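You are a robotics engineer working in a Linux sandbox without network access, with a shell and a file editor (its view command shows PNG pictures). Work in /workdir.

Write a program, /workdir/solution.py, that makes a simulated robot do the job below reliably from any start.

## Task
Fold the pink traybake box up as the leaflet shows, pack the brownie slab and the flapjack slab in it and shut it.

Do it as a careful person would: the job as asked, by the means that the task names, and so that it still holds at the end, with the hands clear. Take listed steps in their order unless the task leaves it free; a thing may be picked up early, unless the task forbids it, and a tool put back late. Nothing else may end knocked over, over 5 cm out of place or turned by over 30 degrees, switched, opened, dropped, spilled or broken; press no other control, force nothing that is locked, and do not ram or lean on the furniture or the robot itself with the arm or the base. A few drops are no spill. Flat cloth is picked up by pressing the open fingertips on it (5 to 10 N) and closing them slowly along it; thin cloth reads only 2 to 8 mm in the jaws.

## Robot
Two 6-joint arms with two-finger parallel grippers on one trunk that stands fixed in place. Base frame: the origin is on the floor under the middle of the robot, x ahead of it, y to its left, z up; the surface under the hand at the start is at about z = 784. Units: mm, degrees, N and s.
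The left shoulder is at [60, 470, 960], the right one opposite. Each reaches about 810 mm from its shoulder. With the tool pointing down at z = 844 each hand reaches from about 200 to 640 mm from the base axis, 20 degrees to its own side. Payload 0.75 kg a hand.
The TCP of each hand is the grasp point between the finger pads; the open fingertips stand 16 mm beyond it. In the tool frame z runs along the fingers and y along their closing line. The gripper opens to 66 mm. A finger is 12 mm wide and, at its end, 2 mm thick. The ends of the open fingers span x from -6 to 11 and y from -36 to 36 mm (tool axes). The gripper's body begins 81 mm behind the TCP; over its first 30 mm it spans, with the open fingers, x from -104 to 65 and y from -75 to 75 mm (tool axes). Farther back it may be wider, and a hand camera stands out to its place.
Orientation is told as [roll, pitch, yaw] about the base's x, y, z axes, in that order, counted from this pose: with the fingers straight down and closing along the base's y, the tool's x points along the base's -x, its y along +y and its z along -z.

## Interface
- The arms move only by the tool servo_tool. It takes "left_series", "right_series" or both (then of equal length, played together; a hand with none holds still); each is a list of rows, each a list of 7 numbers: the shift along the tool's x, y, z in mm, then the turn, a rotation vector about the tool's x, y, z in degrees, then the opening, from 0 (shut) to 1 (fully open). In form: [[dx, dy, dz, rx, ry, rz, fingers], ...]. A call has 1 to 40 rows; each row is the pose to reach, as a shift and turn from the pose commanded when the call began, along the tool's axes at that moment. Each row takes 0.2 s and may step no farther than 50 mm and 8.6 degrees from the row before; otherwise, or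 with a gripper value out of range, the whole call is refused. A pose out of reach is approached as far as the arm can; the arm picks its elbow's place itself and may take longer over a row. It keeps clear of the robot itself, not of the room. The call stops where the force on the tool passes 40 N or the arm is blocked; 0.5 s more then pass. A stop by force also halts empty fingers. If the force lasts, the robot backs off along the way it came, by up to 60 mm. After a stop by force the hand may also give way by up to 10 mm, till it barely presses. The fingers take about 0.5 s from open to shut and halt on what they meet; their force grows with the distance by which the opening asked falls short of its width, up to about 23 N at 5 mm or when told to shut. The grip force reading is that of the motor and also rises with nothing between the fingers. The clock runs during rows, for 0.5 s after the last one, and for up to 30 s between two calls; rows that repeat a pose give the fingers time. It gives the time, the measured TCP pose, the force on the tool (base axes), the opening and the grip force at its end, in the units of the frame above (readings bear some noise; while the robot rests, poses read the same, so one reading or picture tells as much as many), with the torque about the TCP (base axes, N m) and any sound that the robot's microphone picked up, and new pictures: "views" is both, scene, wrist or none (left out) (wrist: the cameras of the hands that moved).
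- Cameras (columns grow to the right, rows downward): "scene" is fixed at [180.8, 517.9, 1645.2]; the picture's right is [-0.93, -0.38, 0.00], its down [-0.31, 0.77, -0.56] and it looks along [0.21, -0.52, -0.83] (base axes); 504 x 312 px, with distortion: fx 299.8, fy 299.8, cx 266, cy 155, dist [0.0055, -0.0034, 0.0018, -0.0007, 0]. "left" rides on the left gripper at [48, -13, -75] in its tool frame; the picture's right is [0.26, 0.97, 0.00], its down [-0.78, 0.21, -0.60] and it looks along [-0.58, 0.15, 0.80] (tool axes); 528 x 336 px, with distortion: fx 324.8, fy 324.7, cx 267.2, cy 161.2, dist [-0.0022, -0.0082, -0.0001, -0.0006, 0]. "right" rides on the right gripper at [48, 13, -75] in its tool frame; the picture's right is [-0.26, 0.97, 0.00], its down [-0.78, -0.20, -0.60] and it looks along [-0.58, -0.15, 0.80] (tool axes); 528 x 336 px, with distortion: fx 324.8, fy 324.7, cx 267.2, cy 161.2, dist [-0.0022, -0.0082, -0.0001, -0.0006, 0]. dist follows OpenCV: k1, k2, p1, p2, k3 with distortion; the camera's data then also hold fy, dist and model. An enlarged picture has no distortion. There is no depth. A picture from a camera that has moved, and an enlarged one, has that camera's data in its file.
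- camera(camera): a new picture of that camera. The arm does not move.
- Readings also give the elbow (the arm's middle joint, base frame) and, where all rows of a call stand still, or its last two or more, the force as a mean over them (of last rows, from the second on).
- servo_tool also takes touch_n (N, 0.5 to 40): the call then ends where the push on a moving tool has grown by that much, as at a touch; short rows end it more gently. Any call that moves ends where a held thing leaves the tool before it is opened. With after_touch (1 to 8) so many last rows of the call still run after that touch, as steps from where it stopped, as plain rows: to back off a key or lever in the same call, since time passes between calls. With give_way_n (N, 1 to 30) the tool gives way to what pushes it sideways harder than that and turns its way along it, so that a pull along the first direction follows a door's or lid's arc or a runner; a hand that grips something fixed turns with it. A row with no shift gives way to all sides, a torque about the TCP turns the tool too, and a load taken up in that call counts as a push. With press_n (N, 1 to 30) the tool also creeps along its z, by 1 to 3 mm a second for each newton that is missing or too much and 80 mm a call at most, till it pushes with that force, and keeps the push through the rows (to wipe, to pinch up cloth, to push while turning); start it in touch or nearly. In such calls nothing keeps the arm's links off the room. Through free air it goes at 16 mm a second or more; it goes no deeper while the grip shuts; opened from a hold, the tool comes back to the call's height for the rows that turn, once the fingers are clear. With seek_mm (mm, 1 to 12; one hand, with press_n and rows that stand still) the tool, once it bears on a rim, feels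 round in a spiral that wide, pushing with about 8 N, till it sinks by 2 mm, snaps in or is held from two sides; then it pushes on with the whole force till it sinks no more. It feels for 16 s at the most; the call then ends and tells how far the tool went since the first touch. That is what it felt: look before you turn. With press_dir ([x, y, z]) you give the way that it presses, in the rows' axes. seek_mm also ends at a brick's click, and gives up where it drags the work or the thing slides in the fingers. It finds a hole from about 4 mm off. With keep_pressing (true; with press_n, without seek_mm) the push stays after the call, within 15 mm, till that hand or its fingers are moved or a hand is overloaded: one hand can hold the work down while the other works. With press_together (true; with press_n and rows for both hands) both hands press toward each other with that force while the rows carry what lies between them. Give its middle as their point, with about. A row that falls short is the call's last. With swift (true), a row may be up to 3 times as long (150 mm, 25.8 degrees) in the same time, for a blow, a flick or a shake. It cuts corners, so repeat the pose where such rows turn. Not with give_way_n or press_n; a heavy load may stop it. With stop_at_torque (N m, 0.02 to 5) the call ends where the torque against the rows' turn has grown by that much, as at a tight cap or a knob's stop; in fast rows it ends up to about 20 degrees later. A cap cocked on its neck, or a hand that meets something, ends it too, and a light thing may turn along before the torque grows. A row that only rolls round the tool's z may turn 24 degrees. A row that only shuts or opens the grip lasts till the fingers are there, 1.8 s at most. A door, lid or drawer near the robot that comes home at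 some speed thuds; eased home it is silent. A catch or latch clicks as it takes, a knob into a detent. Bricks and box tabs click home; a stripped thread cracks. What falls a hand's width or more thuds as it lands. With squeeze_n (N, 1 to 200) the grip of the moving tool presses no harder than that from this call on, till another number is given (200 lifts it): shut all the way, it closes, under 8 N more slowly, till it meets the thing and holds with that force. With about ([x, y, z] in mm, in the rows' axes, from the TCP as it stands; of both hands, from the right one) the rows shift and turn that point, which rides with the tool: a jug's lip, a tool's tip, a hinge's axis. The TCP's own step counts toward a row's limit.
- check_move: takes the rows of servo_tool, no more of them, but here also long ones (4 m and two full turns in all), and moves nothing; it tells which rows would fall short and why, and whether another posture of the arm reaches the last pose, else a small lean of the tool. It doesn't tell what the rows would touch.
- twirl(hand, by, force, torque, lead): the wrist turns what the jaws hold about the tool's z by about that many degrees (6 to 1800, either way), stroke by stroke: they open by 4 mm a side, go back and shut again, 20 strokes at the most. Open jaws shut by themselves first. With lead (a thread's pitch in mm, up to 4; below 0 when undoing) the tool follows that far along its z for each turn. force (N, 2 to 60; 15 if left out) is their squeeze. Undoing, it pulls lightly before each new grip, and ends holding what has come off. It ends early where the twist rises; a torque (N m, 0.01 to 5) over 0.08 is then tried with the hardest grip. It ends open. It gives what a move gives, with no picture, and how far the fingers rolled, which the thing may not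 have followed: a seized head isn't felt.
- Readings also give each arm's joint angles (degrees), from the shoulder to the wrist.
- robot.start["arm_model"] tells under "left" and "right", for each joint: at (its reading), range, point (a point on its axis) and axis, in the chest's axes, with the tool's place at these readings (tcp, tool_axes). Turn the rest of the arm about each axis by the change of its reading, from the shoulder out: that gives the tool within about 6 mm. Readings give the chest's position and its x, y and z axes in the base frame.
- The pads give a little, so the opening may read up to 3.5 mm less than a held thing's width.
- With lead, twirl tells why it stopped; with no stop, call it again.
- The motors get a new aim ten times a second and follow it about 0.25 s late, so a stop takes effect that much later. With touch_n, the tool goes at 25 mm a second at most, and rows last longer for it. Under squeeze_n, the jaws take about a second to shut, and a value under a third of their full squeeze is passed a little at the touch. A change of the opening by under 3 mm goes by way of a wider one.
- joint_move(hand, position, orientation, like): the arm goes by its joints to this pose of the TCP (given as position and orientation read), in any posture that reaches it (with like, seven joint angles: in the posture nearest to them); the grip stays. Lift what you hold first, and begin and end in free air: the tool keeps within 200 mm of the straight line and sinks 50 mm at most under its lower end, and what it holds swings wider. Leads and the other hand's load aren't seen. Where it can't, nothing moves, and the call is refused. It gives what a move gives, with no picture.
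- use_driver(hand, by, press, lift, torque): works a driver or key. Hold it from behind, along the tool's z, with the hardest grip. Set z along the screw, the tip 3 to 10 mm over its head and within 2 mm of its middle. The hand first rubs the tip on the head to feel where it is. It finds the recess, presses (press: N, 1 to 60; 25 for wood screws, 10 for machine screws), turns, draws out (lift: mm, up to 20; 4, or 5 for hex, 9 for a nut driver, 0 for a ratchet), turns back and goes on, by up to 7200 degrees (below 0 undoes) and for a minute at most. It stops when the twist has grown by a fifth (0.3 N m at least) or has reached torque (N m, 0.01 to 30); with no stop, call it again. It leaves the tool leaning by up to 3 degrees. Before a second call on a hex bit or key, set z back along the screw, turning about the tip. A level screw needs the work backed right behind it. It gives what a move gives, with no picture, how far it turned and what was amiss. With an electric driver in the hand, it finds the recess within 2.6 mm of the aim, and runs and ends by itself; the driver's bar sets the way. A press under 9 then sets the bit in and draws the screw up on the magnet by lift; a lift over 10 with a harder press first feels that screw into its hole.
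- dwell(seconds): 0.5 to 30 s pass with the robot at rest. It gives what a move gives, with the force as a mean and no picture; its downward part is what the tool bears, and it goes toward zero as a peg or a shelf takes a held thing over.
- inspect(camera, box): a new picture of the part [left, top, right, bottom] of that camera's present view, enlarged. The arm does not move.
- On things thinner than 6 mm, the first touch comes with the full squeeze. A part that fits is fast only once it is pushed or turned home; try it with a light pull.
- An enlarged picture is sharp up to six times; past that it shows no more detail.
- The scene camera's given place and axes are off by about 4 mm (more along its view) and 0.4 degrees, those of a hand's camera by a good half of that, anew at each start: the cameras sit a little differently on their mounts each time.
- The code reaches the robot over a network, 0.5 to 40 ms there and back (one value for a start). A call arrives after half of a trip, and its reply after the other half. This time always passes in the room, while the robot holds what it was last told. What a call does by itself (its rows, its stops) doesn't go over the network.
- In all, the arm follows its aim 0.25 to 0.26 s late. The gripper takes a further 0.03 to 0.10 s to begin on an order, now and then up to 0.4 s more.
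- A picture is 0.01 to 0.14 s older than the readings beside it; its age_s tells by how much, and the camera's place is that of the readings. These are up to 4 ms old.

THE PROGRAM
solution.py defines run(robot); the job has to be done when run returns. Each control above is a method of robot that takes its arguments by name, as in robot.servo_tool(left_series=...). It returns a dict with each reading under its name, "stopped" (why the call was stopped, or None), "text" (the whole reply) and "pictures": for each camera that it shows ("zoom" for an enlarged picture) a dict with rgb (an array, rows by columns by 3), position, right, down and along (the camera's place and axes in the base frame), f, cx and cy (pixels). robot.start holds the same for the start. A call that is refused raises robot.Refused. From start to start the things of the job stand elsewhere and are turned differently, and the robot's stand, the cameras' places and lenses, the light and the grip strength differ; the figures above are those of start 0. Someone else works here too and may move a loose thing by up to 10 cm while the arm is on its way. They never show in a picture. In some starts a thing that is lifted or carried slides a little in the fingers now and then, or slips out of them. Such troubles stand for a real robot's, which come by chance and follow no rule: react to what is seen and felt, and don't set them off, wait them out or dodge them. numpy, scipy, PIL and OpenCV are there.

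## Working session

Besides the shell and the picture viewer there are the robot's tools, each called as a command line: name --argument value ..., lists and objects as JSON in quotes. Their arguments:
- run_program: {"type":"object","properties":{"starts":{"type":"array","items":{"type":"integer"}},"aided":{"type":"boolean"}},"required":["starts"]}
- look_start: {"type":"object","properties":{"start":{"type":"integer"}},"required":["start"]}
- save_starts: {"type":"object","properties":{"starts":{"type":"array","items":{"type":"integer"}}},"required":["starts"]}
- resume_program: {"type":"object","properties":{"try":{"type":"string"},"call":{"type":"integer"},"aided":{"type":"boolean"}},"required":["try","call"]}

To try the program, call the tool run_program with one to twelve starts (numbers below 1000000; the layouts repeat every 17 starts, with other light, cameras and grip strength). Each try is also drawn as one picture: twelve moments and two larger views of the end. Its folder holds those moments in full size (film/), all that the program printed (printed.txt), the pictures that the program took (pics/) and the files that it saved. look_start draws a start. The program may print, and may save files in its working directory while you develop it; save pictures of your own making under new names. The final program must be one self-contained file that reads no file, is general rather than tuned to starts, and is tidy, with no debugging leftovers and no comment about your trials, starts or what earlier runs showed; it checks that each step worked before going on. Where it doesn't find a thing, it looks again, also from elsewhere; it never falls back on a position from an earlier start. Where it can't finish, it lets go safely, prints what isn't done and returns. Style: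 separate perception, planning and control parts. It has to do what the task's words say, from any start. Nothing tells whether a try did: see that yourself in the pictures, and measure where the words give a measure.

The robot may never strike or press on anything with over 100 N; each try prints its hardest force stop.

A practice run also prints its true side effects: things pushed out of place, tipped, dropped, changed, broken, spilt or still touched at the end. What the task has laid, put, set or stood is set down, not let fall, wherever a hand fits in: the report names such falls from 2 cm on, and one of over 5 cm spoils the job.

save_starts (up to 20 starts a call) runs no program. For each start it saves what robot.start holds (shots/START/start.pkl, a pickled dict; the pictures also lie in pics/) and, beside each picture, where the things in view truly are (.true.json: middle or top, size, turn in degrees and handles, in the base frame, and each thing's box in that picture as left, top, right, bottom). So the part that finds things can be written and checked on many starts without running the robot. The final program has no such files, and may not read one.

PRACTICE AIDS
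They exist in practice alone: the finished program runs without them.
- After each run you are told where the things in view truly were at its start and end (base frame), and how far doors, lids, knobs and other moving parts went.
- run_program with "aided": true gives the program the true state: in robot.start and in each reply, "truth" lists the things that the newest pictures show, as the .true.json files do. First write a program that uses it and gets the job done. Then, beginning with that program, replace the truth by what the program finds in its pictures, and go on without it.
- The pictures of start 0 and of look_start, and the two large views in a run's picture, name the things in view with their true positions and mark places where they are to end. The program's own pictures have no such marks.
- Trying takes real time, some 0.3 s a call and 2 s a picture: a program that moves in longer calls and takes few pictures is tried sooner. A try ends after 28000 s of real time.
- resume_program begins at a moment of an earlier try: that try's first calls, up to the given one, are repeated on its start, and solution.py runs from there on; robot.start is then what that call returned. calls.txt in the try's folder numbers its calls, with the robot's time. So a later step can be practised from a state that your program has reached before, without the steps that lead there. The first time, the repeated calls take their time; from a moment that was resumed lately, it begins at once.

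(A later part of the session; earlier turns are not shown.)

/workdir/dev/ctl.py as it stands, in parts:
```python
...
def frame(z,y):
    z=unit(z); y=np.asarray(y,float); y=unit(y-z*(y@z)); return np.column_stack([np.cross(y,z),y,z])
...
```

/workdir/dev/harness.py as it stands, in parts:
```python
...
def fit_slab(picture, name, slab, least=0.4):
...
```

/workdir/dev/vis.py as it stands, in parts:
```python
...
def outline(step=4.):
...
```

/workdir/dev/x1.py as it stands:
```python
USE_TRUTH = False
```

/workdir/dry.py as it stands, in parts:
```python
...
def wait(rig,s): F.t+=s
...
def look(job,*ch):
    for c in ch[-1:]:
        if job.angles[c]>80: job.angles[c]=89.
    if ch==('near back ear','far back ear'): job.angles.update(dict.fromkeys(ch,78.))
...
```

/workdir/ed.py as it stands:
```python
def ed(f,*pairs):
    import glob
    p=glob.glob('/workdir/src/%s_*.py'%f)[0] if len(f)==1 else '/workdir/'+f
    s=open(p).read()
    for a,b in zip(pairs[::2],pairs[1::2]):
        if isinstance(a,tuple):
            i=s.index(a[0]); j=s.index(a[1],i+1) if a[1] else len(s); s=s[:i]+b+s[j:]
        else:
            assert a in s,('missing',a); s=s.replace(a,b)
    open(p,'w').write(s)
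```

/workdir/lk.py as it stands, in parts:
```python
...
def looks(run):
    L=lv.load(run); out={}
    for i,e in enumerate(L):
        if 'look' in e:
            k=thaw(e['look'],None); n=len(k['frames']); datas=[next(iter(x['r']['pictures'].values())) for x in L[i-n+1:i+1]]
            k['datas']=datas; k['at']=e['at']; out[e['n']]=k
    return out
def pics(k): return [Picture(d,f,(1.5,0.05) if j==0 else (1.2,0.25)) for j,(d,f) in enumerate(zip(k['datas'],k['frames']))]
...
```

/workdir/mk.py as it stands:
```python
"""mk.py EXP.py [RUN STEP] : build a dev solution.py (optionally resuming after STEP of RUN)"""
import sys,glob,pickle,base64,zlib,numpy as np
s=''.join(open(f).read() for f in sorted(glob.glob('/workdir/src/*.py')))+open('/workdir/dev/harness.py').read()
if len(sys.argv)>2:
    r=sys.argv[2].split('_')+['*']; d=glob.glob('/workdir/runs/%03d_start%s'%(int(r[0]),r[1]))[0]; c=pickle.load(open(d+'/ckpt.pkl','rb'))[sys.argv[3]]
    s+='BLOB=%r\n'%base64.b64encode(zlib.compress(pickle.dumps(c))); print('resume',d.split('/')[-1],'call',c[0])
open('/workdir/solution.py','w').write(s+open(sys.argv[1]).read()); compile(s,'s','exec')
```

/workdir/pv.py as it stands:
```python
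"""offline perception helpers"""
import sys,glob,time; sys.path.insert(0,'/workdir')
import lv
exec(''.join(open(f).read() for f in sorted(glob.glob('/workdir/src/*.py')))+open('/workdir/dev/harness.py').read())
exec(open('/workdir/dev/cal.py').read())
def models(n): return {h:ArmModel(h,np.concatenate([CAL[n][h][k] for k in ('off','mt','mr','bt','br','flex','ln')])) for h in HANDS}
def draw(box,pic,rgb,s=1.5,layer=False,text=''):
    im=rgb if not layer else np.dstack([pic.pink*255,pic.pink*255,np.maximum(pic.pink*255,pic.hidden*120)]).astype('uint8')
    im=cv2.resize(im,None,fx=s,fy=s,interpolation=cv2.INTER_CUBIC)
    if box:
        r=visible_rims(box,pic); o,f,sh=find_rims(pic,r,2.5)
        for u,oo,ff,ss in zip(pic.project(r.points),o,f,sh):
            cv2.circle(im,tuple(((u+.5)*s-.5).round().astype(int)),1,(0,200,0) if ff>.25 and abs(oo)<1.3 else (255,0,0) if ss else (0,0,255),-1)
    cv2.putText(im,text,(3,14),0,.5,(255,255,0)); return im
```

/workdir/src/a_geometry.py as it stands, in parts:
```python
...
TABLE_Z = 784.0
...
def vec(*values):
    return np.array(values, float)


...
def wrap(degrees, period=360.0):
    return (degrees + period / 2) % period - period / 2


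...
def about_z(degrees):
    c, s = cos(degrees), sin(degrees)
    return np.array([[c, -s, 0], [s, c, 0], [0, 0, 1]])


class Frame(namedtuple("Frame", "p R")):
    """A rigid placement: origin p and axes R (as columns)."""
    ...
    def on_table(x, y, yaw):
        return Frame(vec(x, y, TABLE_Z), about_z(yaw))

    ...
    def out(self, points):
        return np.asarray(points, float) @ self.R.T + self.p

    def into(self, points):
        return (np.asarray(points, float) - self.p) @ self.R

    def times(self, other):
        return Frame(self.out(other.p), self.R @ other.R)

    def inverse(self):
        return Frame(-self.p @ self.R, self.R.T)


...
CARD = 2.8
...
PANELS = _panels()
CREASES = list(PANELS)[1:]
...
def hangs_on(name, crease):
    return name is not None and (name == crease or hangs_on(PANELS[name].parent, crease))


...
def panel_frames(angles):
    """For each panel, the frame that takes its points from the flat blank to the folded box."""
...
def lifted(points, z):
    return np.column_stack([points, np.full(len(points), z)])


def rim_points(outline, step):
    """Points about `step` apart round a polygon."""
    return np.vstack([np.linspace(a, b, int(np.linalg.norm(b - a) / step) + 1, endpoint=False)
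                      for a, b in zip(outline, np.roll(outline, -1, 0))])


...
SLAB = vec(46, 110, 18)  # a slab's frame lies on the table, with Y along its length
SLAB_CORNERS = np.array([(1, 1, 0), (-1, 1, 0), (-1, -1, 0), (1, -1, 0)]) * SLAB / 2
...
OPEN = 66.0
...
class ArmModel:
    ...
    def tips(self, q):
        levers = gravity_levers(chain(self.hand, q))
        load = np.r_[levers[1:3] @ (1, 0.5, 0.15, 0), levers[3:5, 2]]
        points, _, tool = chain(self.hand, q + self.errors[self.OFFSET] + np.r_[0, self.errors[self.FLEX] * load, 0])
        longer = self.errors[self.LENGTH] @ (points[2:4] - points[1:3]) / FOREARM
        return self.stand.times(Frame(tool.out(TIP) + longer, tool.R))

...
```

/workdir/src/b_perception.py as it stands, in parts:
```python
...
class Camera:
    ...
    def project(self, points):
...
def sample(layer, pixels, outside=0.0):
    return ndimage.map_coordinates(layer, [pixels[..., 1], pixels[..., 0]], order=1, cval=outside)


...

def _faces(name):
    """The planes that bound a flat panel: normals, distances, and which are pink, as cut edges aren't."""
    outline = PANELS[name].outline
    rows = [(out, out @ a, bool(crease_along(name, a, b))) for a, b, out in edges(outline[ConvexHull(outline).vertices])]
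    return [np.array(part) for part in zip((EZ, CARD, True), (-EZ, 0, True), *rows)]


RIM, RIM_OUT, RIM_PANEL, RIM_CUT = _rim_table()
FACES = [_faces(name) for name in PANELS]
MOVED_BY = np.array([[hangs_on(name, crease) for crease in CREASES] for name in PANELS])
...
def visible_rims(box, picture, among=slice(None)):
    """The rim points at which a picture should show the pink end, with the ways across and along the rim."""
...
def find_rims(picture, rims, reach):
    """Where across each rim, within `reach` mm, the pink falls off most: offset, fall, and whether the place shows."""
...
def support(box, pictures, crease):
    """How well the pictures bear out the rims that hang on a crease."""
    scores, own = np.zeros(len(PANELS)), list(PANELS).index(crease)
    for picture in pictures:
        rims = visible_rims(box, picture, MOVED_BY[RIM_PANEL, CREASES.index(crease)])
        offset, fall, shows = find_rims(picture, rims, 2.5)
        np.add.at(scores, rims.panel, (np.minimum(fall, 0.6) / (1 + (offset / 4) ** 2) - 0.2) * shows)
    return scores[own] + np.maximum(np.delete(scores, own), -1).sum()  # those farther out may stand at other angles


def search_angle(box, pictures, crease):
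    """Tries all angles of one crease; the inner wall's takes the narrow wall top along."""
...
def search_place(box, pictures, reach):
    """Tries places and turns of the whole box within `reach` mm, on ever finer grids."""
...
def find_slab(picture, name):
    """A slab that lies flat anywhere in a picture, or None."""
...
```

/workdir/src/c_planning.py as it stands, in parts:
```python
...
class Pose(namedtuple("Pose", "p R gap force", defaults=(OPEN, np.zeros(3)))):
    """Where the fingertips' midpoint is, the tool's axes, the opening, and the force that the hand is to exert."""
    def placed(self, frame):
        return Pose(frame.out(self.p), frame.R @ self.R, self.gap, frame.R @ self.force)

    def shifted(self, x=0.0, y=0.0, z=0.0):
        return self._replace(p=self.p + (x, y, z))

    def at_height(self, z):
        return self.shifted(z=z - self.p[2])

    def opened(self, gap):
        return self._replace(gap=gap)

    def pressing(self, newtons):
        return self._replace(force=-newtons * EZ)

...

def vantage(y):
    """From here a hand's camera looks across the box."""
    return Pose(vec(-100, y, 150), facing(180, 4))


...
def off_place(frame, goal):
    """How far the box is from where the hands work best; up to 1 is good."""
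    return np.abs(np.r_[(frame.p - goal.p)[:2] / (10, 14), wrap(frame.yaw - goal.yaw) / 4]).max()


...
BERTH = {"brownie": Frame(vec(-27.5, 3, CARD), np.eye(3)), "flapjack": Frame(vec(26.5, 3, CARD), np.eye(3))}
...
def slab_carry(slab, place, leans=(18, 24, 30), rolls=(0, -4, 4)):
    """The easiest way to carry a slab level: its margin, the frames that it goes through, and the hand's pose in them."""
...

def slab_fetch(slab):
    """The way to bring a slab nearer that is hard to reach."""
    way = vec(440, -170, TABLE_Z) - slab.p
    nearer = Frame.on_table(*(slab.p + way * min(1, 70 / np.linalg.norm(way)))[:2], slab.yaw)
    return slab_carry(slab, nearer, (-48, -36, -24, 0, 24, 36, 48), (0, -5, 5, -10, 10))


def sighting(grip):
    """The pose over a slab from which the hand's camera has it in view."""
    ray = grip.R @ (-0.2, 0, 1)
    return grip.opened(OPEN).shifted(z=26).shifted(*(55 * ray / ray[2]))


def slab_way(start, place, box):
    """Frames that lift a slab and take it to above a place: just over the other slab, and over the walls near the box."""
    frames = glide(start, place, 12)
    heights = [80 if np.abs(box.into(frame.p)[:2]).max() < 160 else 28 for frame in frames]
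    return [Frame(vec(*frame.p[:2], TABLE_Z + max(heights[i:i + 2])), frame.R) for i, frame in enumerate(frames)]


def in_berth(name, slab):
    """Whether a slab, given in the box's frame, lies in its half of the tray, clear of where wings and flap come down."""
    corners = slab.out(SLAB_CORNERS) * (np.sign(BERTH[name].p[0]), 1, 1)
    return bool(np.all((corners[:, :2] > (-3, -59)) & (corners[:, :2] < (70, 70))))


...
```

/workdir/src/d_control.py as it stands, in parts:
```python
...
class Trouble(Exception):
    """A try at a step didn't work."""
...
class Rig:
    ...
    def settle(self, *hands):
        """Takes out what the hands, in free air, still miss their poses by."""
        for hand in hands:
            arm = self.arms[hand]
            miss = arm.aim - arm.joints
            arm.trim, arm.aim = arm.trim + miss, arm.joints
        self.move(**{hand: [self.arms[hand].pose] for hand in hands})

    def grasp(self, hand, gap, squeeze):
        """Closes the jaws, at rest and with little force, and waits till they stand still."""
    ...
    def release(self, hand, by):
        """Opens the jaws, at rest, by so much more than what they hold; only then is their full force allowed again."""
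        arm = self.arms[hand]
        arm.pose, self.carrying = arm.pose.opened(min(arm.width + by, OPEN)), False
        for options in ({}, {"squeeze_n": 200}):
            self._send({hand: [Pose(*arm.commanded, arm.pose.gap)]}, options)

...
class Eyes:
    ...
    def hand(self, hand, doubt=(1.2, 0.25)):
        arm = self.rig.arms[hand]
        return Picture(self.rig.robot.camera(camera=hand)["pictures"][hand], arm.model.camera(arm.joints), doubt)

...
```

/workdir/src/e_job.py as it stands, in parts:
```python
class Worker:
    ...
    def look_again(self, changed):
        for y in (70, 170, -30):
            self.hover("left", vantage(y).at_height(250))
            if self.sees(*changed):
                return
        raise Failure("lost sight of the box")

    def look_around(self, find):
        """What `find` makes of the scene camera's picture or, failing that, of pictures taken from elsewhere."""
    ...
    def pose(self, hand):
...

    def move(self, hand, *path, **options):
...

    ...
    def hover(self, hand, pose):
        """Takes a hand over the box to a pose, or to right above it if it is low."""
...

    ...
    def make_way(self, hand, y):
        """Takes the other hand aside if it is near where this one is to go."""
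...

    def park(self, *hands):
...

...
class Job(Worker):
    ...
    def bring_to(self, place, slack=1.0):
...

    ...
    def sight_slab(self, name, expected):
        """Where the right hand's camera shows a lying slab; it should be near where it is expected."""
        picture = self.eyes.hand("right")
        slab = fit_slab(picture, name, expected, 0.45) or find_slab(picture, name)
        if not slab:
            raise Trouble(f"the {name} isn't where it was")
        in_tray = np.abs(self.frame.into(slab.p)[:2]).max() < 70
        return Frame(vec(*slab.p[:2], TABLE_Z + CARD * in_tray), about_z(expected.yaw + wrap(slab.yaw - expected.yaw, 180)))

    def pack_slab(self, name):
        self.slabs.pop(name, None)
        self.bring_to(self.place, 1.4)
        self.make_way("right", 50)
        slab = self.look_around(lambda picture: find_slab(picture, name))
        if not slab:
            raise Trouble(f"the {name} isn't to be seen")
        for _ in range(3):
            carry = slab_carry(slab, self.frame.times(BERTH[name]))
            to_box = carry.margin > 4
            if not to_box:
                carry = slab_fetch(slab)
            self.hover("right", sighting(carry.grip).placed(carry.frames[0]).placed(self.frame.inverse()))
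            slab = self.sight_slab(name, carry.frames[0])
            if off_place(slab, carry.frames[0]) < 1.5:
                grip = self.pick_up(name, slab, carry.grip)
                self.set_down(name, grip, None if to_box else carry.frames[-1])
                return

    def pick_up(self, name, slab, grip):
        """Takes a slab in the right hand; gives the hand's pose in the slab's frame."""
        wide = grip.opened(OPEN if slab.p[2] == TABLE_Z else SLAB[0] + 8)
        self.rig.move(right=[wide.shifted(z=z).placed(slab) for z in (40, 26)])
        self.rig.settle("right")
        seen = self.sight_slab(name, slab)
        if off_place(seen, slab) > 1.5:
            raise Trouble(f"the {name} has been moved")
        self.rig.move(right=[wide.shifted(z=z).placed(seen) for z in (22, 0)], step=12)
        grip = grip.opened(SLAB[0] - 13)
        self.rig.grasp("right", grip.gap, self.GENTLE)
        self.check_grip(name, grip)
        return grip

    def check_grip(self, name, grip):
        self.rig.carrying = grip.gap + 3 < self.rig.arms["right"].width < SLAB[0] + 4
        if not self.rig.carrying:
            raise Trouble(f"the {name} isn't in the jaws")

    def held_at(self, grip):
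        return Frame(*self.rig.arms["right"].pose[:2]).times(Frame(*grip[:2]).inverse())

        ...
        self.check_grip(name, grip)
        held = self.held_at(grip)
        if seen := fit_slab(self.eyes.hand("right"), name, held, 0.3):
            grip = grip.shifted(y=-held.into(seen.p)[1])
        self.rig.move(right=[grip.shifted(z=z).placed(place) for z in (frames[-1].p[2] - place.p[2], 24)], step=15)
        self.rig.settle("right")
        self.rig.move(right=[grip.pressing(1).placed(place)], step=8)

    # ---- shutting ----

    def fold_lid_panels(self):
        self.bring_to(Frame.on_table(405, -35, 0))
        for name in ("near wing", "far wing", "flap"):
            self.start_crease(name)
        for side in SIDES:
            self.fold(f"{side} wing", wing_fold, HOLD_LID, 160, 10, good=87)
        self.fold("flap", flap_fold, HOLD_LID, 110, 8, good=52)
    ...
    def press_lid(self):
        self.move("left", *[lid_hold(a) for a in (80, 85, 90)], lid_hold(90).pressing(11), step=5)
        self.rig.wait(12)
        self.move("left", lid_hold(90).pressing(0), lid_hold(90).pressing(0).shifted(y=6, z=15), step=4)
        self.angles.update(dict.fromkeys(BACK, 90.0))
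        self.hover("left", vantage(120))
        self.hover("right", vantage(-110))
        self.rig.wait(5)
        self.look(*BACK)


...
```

View /workdir/pics/m.png

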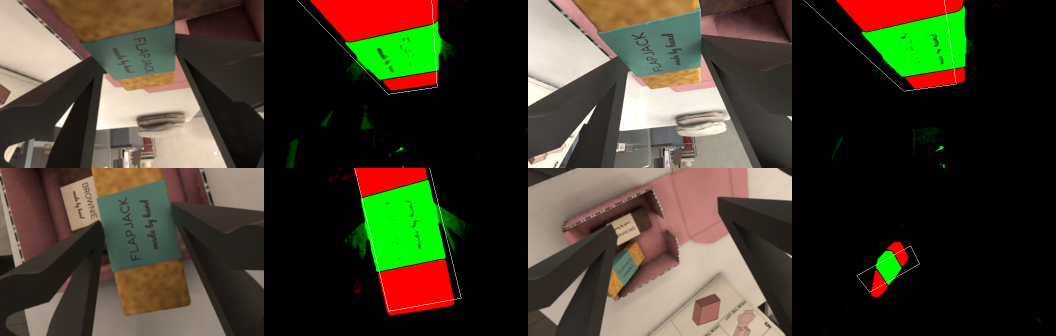

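```bash
cd /workdir
python3 - <<'E'
from ed import ed
ed('b','''def _faces(name):''','''def _inner_points(outline):
    """A grid of points well inside a flat panel."""
    grid = product(*(np.arange(low + 6, high, 11) for low, high in zip(outline.min(0), outline.max(0))))
    inside = [point for point in grid if cv2.pointPolygonTest(outline.astype("float32"), point, True) > 5]
    return lifted(np.reshape(inside, (-1, 2)), CARD / 2)


def _faces(name):''','''FACES = [''','''INNER = {name: _inner_points(panel.outline) for name, panel in PANELS.items()}
FACES = [''',
'''    """How well the pictures bear out the rims that hang on a crease."""
    scores, own = np.zeros(len(PANELS)), list(PANELS).index(crease)
    for picture in pictures:
''','''    """How well the pictures bear out the rims that hang on a crease, and that its panel is pink."""
    scores, own = np.zeros(len(PANELS)), list(PANELS).index(crease)
    inner = box.frame.out(panel_frames(box.angles)[crease].out(INNER[crease]))
    for picture in pictures:
        pixels = picture.project(inner)
        scores[own] -= 0.3 * np.sum((sample(picture.pink, pixels) < 0.3) & (sample(picture.hidden, pixels, 1.0) == 0))
''')
ed('e',('    def pack_slab(self, name):','    # ---- shutting'),'''    def pack_slab(self, name):
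        self.slabs.pop(name, None)
        self.bring_to(self.place, 1.4)
        self.make_way("right", 50)
        slab = self.look_around(lambda picture: find_slab(picture, name))
        if not slab:
            raise Trouble(f"the {name} isn't to be seen")
        for _ in range(3):
            carry = slab_carry(slab, self.frame.times(BERTH[name]))
            to_box = carry.margin > 4 or in_tray(self.frame, slab)
            if not to_box:
                carry = slab_fetch(slab, self.frame, self.slabs.values())
            slab = self.sight_from_above(name, carry.frames[0], carry.grip)
            if off_place(slab, carry.frames[0]) < 1.5:
                grip = self.pick_up(name, slab, carry.grip)
                self.set_down(name, grip, None if to_box else carry.frames[-1])
                return

    def pick_up(self, name, slab, grip):
        """Takes a slab in the right hand; gives the hand's pose in the slab's frame."""
        wide, gap = grip.opened(SLAB[0] + 8 if in_tray(self.frame, slab) else OPEN), SLAB[0] - 13
        self.rig.move(right=[wide.shifted(z=z).placed(slab) for z in (40, 26)])
        self.rig.settle("right")
        seen = self.sight_slab(name, slab)
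        if off_place(seen, slab) > 1.5:
            raise Trouble(f"the {name} has been moved")
        self.rig.move(right=[wide.shifted(z=z).placed(seen) for z in (22, 0)], step=12)
        self.rig.grasp("right", gap, self.GENTLE)
        self.check_grip(name)
        return Pose(seen.into(self.rig.arms["right"].tips.p) * (0, 1, 1), grip.R, gap)

    def check_grip(self, name):
        arm = self.rig.arms["right"]
        self.rig.carrying = arm.pose.gap + 3 < arm.width < SLAB[0] + 4
        if not self.rig.carrying:
            raise Trouble(f"the {name} isn't in the jaws")

    def held_at(self, grip):
        return self.rig.arms["right"].tips.times(Frame(grip.p, grip.R).inverse())

    def set_down(self, name, grip, place):
        """Takes the held slab to a place on the table or, with none given, to its berth; failing that, back."""
        start = self.held_at(grip)
        self.look()
        place = place or self.frame.times(BERTH[name])
        for goal in (place, place, Frame(start.p, about_z(start.yaw))):
            try:
                self.carry(name, grip, goal)
                break
            except Trouble as trouble:
                print(f"Trouble while carrying the {name}: {trouble}")
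                self.rig.wait(1.5)
                self.check_grip(name)
        self.rig.release("right", SLAB[0] + 5 - self.rig.arms["right"].width)
        self.slabs[name] = self.sight_from_above(name, goal, grip)
        self.look()

    def carry(self, name, grip, place):
        """Carries the held slab, no higher than need be, looks whether it has slid in the jaws, and lowers it."""
        frames = slab_way(self.held_at(grip), place, self.frame)
        self.rig.move(right=[grip.placed(frame) for frame in frames])
        self.rig.settle("right")
        self.check_grip(name)
        held = self.held_at(grip)
        seen = fit_slab(self.eyes.hand("right"), name, held, 0.3)
        if seen and abs(slid := held.into(seen.p)[1]) > 3:
            grip = grip.shifted(y=-slid)
        self.rig.move(right=[grip.shifted(z=z).placed(place) for z in (frames[-1].p[2] - place.p[2], 24)], step=15)
        self.rig.settle("right")
        self.rig.move(right=[grip.pressing(2.5).placed(place)], step=8)

''',('        in_tray = np.abs','    def pack_slab'),'''        height = TABLE_Z + CARD * in_tray(self.frame, slab)
        return Frame(vec(*slab.p[:2], height), about_z(expected.yaw + wrap(slab.yaw - expected.yaw, 180)))

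    def sight_from_above(self, name, expected, grip):
        self.hover("right", sighting(grip).placed(self.frame.inverse().times(expected)))
        return self.sight_slab(name, expected)

''')
ed('c',('def slab_fetch(slab):','def sighting'),'''def slab_fetch(slab, box, others):
    """The way to bring a slab that is hard to reach to a nearer place, clear of the box and the other slabs."""
    places = [Frame.on_table(*(slab.p + about_z(way)[:, 0] * length)[:2], slab.yaw)
              for way, length in product(range(0, 360, 15), (35, 70))]

    def cost(place):
        rim = place.out(lifted(rim_points(SLAB_CORNERS[:, :2], 10), 0))
        crowded = [np.abs(box.into(rim)[:, :2]) < 112] + [np.abs(other.into(rim)[:, :2]) < (43, 65) for other in others]
        return np.linalg.norm(place.p[:2] - (440, -170)) + 1000 * np.all(crowded, 2).any()

    return slab_carry(slab, min(places, key=cost), (-48, -36, -24, 0, 24, 36, 48), (0, -5, 5, -10, 10))


''','''def in_berth(name, slab):''','''def in_tray(box, slab):
    return bool(np.abs(box.into(slab.p)[:2]).max() < 70)


def in_berth(name, slab):''')
E
cat ev.py; python3 mk.py dev/x1.py && for n in 0 3 12 14 16; do echo -n "$n: "; python3 dry.py $n pack | grep -v "leaflet\|rise\|survey\|skip\|== pack" | tr -s ' \n' ' '; echo; done
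```

```text
"""ev.py RUN... : replay the tracker on logged looks, chaining its own estimates"""
from lk import *
from multiprocessing import Pool
import pv
import os; WRONG=os.environ.get('WRONG')
LOCK={'front wall':89.6,'wall top':82,'inner wall':97,'near side':89.5,'far side':89.5,'near front ear':89.6,'far front ear':89.6}
def one(run):
    K=looks(run); out=[]; est=None; last=None; E=[]; t0=time.time(); fixed={}; Q=[]
    for n,k in K.items():
        b=k['box']; T=k['true']
        if est:
            def same(c): return any(x and abs(b.angles[c]-x.angles[c])<1e-6 for x in (last['got'],last['true']))
            b=Box(est.frame if any(x and np.allclose(b.frame.p,x.frame.p) for x in (last['got'],last['true'])) else b.frame,{c:est.angles[c] if same(c) else b.angles[c] for c in CREASES})
        b.angles.update(fixed); ch=[c for c in k['changed'] if c not in fixed]
        if WRONG and est and ch and 'roll' not in k['at']: b.angles.update({c:last['true'].angles[c] for c in ch if last['true']})
        r=follow(b,pics(k),ch); last=k
        if 'roll_front' in k['at'] and ch and T and T.angles['front wall']>88: fixed=LOCK
        if not T: est=r.box if r else b; continue
        if not r: out.append('%d LOST'%n); est=T; continue
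        est=r.box; e=np.r_[(est.frame.p-T.frame.p)[:2],2*wrap(est.frame.yaw-T.frame.yaw)]; E.append(e); Q.append(r.matched.sum()/r.shown.sum())
        o=' P%s'%e if np.abs(e).max()>2.5 else ''
        for c in CREASES:
            d=est.angles[c]-T.angles[c]
            if c=='inner wall': d+=est.angles['wall top']-T.angles['wall top']
            if c!='wall top' and (c in ch and abs(d)>(3.5 if T.angles[c]>-5 else 10) or abs(d)>7 and abs(est.angles[c]-b.angles[c])>3): o+=' %s%.0f%+.0f'%(short(c),T.angles[c],d)
            if abs(d)>25: est.angles[c]=T.angles[c]
        if o: out.append('%d%s'%(n,o))
    return '%s n%d rms%s q%.2f/%.2f t%.0f: '%(run,len(K),np.sqrt(np.mean(np.square(E),0)),np.min(Q),np.median(Q),time.time()-t0)+'; '.join(out)
if __name__=='__main__':
    with Pool(2) as p:
        for s in p.map(one,sys.argv[1:],1): print(s)
0: == end 0 t123 
3: == end 0 t129 
12:  pack/pack_slab/pick_up r:FR=-3 r:WT=-3 r:IW=2 pack_slab/set_down/carry r:FR=2 r:WT=2 == end 0 t130 
14: == end 0 t146 
16: == end 0 t145 
```

```bash
cd /workdir && sed -i "s/if np.abs(e).max()>2.5 else ''/if np.abs(e).max()>3.5 else ''/; s/(3.5 if T.angles\[c\]>-5 else 10)/(5.5 if T.angles[c]>-5 and not (c=='flap' and T.angles['lid']>85) else 12)/; s/abs(d)>7 and abs/abs(d)>12 and abs/" ev.py; OMP_NUM_THREADS=1 timeout 570 python3 ev.py 49_39 49_47 49_46 49_35 48_24 48_31 48_20 49_23 49_25 49_43 49_49 2>&1 | tail -12 | cut -c1-330
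```

```text
49_39 n50 rms[0.5 1.  0.2] q0.72/0.92 t38: 607 FL86-15
49_47 n51 rms[0.7 1.2 0.1] q0.70/0.88 t38: 254 NBE86-85; 427 NBE85-85; 583 FBE90-21; 607 FBE90-14; 624 BW88+19
49_46 n54 rms[0.7 1.4 0.1] q0.69/0.90 t37: 84 P[ 0.8  3.6 -0.2]; 647 FBE90-15
49_35 n52 rms[0.5 0.8 0.1] q0.75/0.91 t36: 
48_24 n38 rms[0.6 0.8 0.1] q0.69/0.82 t31: 278 NBE-30+29; 378 NS92-9; 498 NBE88-88; 513 NBE88-88
48_31 n56 rms[0.6 1.  0.2] q0.74/0.92 t38: 652 L94+23
48_20 n52 rms[0.9 1.1 0.1] q0.70/0.91 t39: 492 NBE87-86
49_23 n49 rms[0.6 1.2 0.1] q0.73/0.92 t35: 
49_25 n48 rms[0.6 1.2 0.1] q0.73/0.91 t34: 419 NBE86-86; 587 FL62+7
49_43 n48 rms[0.5 1.1 0.2] q0.80/0.93 t33: 
49_49 n49 rms[0.6 1.1 0.2] q0.73/0.92 t38: 
```

```bash
cd /workdir && cat lk.py | head -40; python3 lk.py 49_47 254 -t | cut -c1-200
```

```text
"""lk.py RUN N [N...] : redo a logged look offline and draw prior / result / truth"""
from pv import *
def looks(run):
    L=lv.load(run); out={}
    for i,e in enumerate(L):
        if 'look' in e:
            k=thaw(e['look'],None); n=len(k['frames']); datas=[next(iter(x['r']['pictures'].values())) for x in L[i-n+1:i+1]]
            k['datas']=datas; k['at']=e['at']; out[e['n']]=k
    return out
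def pics(k): return [Picture(d,f,(1.5,0.05) if j==0 else (1.2,0.25)) for j,(d,f) in enumerate(zip(k['datas'],k['frames']))]
if __name__=='__main__':
    K=looks(sys.argv[1]); ims=[]
    for n in map(int,[a for a in sys.argv[2:] if a[0]!='-']):
        k=K[n]; P=pics(k); r=follow(k['box'],P,k['changed'])
        print(n,k['at'],k['changed'],r and (r.matched.sum(),r.shown.sum()))
        for c in CREASES:
            t=k['true'].angles[c] if k['true'] else 0
            if abs(t)>2 or abs(k['box'].angles[c])>2 or r and abs(r.box.angles[c])>2: print('   %s prior %.0f got %s true %.0f'%(short(c),k['box'].angles[c],r and round(r.box.angles[c]),t),end=';')
        print()
        for d,p in zip(k['datas'],P):
            ims.append(draw(r.box if r and '-t' not in sys.argv else k['true'] or k['box'],p,d['rgb'],1.3,'-l' in sys.argv,str(n)))
    lv.tile(ims,3 if len(ims)!=4 else 2)
254 fold_ears/fold/check_crease ['near side', 'near back ear'] (np.int64(526), np.float64(630.0))
   IW prior 11 got 11 true 11;   NS prior 87 got 83 true 83;   NFE prior -18 got -18 true -16;   NBE prior 92 got 1 true 86;   FS prior 80 got 80 true 80;   FFE prior -28 got -28 true -28;   FBE prior
```

View /workdir/pics/m.png

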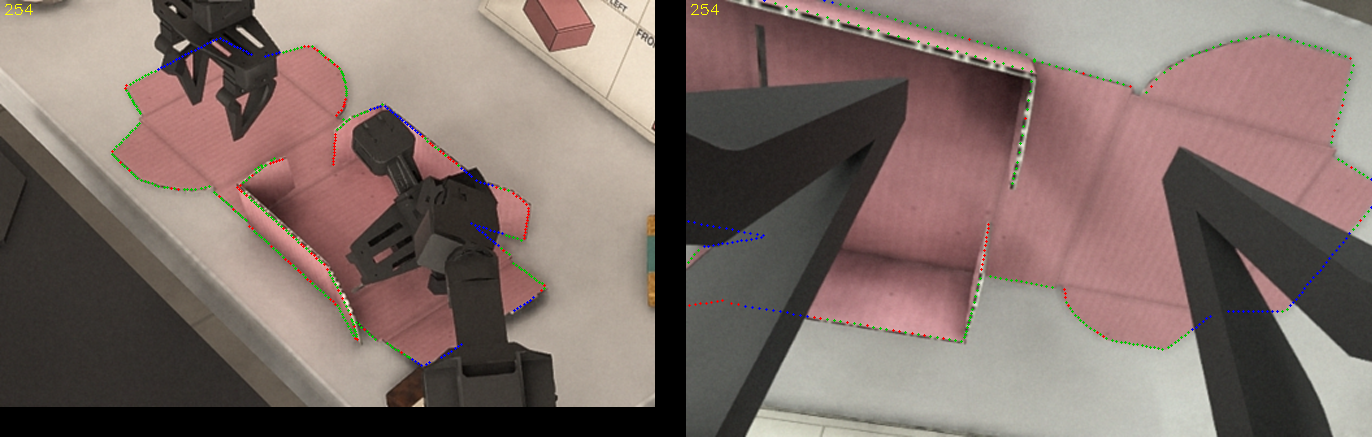

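```bash
cd /workdir && cat > sc.py <<'E'
"""sc.py RUN N CREASE: support curve"""
from lk import *
k=looks(sys.argv[1])[int(sys.argv[2])]; P=pics(k); c=sys.argv[3]; b=search_place(k['box'],P,15)
for x in k['changed'][:list(k['changed']).index(c)]: b=search_angle(b,P,x); print(x,b.angles[x])
for p in P: print(' '.join('%d:%.0f'%(a,s) for a in np.arange(-30,125,3.5) if (s:=support(b._replace(angles={**b.angles,c:a}),[p],c))>-1 or abs(a-k['true'].angles[c])<4))
E
python3 sc.py 49_47 254 "near back ear"
```

```text
near side 83.84458368654776
-2:3 1:3 5:-0 75:-1 78:-1 82:1 85:2 89:2 92:-1 96:-1
-2:0 1:5 82:-1 85:3 89:1 92:0
```

```bash
cd /workdir && python3 - <<'E'
from ed import ed
ed('b',('def support(box, pictures, crease):','def search_place'),'''def support(box, pictures, crease, among):
    """For each panel, how well the pictures bear out the chosen rims; the crease's own panel also has to look pink."""
    scores = np.zeros(len(PANELS))
    inner = box.frame.out(panel_frames(box.angles)[crease].out(INNER[crease]))
    for picture in pictures:
        pixels = picture.project(inner)
        bare = (sample(picture.pink, pixels) < 0.3) & (sample(picture.hidden, pixels, 1.0) == 0)
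        scores[list(PANELS).index(crease)] -= 0.3 * bare.sum()
        rims = visible_rims(box, picture, among)
        offset, fall, shows = find_rims(picture, rims, 2.5)
        np.add.at(scores, rims.panel, (np.minimum(fall, 0.6) / (1 + (offset / 4) ** 2) - 0.2) * shows)
    return dict(zip(PANELS, scores))


def search_angle(box, pictures, crease):
    """Tries all angles of one crease; the inner wall's takes the narrow wall top along."""
    def turned(by):
        share = 0.45 * (crease == "inner wall")
        return box._replace(angles={**box.angles, crease: box.angles[crease] + (1 - share) * by,
                                    "wall top": box.angles["wall top"] + share * by})

    def merit(by, among):
        scores = support(turned(by), pictures, crease, among)
        farther_out = [name for name in PANELS if name != crease and hangs_on(name, crease)]
        scores.update({name: max(scores[name], -1) for name in farther_out})  # these may stand at other angles
        return sum(scores.values()) - min(abs(by) / 10, 2)

    now = box.angles[crease] + box.angles["wall top"] * (crease == "inner wall")
    low = -3 if PANELS[crease].parent == "base" else -40
    high = {"inner wall": 185, "front wall": 98, "back wall": 94, "lid": 100}.get(crease, 125)
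    turns = np.array([by for by in np.arange(-210, 210, 3.5) if low < now + by < high or by == 0])
    merits = np.array([merit(by, MOVED_BY[RIM_PANEL, CREASES.index(crease)]) for by in turns])
    peaks = sorted(np.flatnonzero(merits == ndimage.maximum_filter1d(merits, 7)), key=lambda i: -merits[i])[:3]
    # All rims judge between the best angles, since a panel also hides some.
    return turned(max(turns[peaks], key=lambda by: merit(by, slice(None))))


''')
E
OMP_NUM_THREADS=1 timeout 570 python3 ev.py 49_39 49_47 49_46 49_35 48_24 48_31 48_20 49_23 49_25 49_43 49_49 48_32 2>&1 | tail -12 | cut -c1-330
```

```text
49_39 n50 rms[0.5 1.  0.2] q0.72/0.92 t41: 607 FL86-15
49_47 n51 rms[0.7 1.2 0.1] q0.69/0.88 t41: 583 FBE90-21; 607 FBE90-14; 624 L95-56 FL85-90
49_46 n54 rms[0.7 1.4 0.1] q0.69/0.90 t42: 84 P[ 0.8  3.6 -0.2]; 633 L9-7; 647 FBE90-15
49_35 n52 rms[0.5 0.8 0.1] q0.75/0.91 t39: 
48_24 n38 rms[0.5 0.8 0.1] q0.69/0.83 t33: 378 NS92-9
48_31 n56 rms[0.6 1.  0.2] q0.74/0.92 t41: 
48_20 n52 rms[0.9 1.1 0.1] q0.71/0.91 t44: 
49_23 n49 rms[0.6 1.2 0.1] q0.73/0.92 t37: 
49_25 n48 rms[0.6 1.2 0.1] q0.73/0.91 t38: 587 FL62+6
49_43 n48 rms[0.5 1.1 0.2] q0.80/0.93 t38: 
49_49 n49 rms[0.6 1.1 0.2] q0.73/0.93 t39: 
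48_32 n33 rms[0.4 0.4 0.1] q0.78/0.93 t30: 
```

```bash
cd /workdir; sed -i "s/d\['rgb'\],1.3,/d['rgb'],0.85,/" lk.py; python3 lk.py 49_47 624 -t | cut -c1-100
```

```text
624 shut/press_lid ['back wall', 'lid', 'flap'] (np.int64(328), np.float64(438.0))
   FR prior 90 got 90 true 90;   WT prior 82 got 82 true 82;   IW prior 97 got 97 true 97;   BW prio
```

View /workdir/pics/m.png

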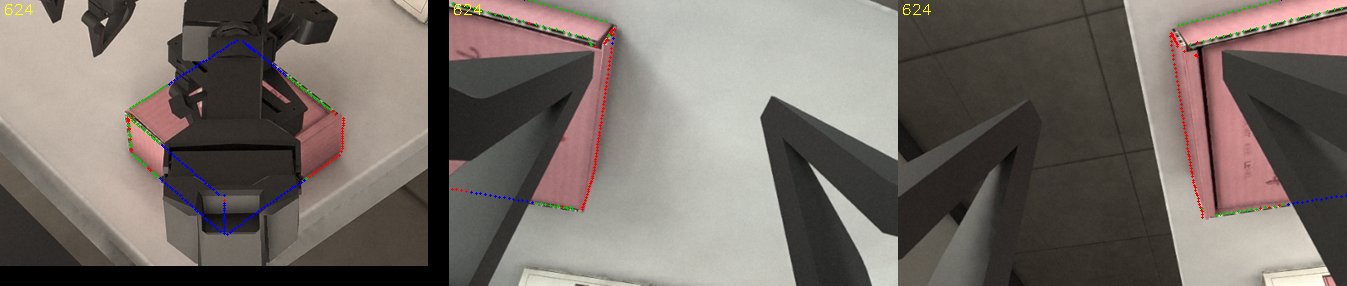

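```bash
cd /workdir && python3 - <<'E'
from ed import ed
ed('e','''        self.hover("left", vantage(120))
        self.hover("right", vantage(-110))
''','''        self.move("left", self.pose("left").shifted(y=90, z=130))
        self.park("right")
        self.hover("left", vantage(0, 250))
''','vantage(y).at_height(250)','vantage(y, 250)','for y in (70, 170, -30)','for y in (40, 150, -50)')
ed('c','def vantage(y):','def vantage(y, height=150):','vec(-100, y, 150)','vec(-100, y, height)')
E
python3 mk.py dev/x1.py && python3 dry.py 3 | tail -7
```

```text
   raise_back/grip_wall r:NFE=0
== shut 0 t960
   shut/lower_lid l.palmz=16
   shut/lower_lid/settle l.palmz=16
   shut/lower_lid l.palmz=16 r:FR=0
== back_off 0 t1020
== end 0 t1028
```

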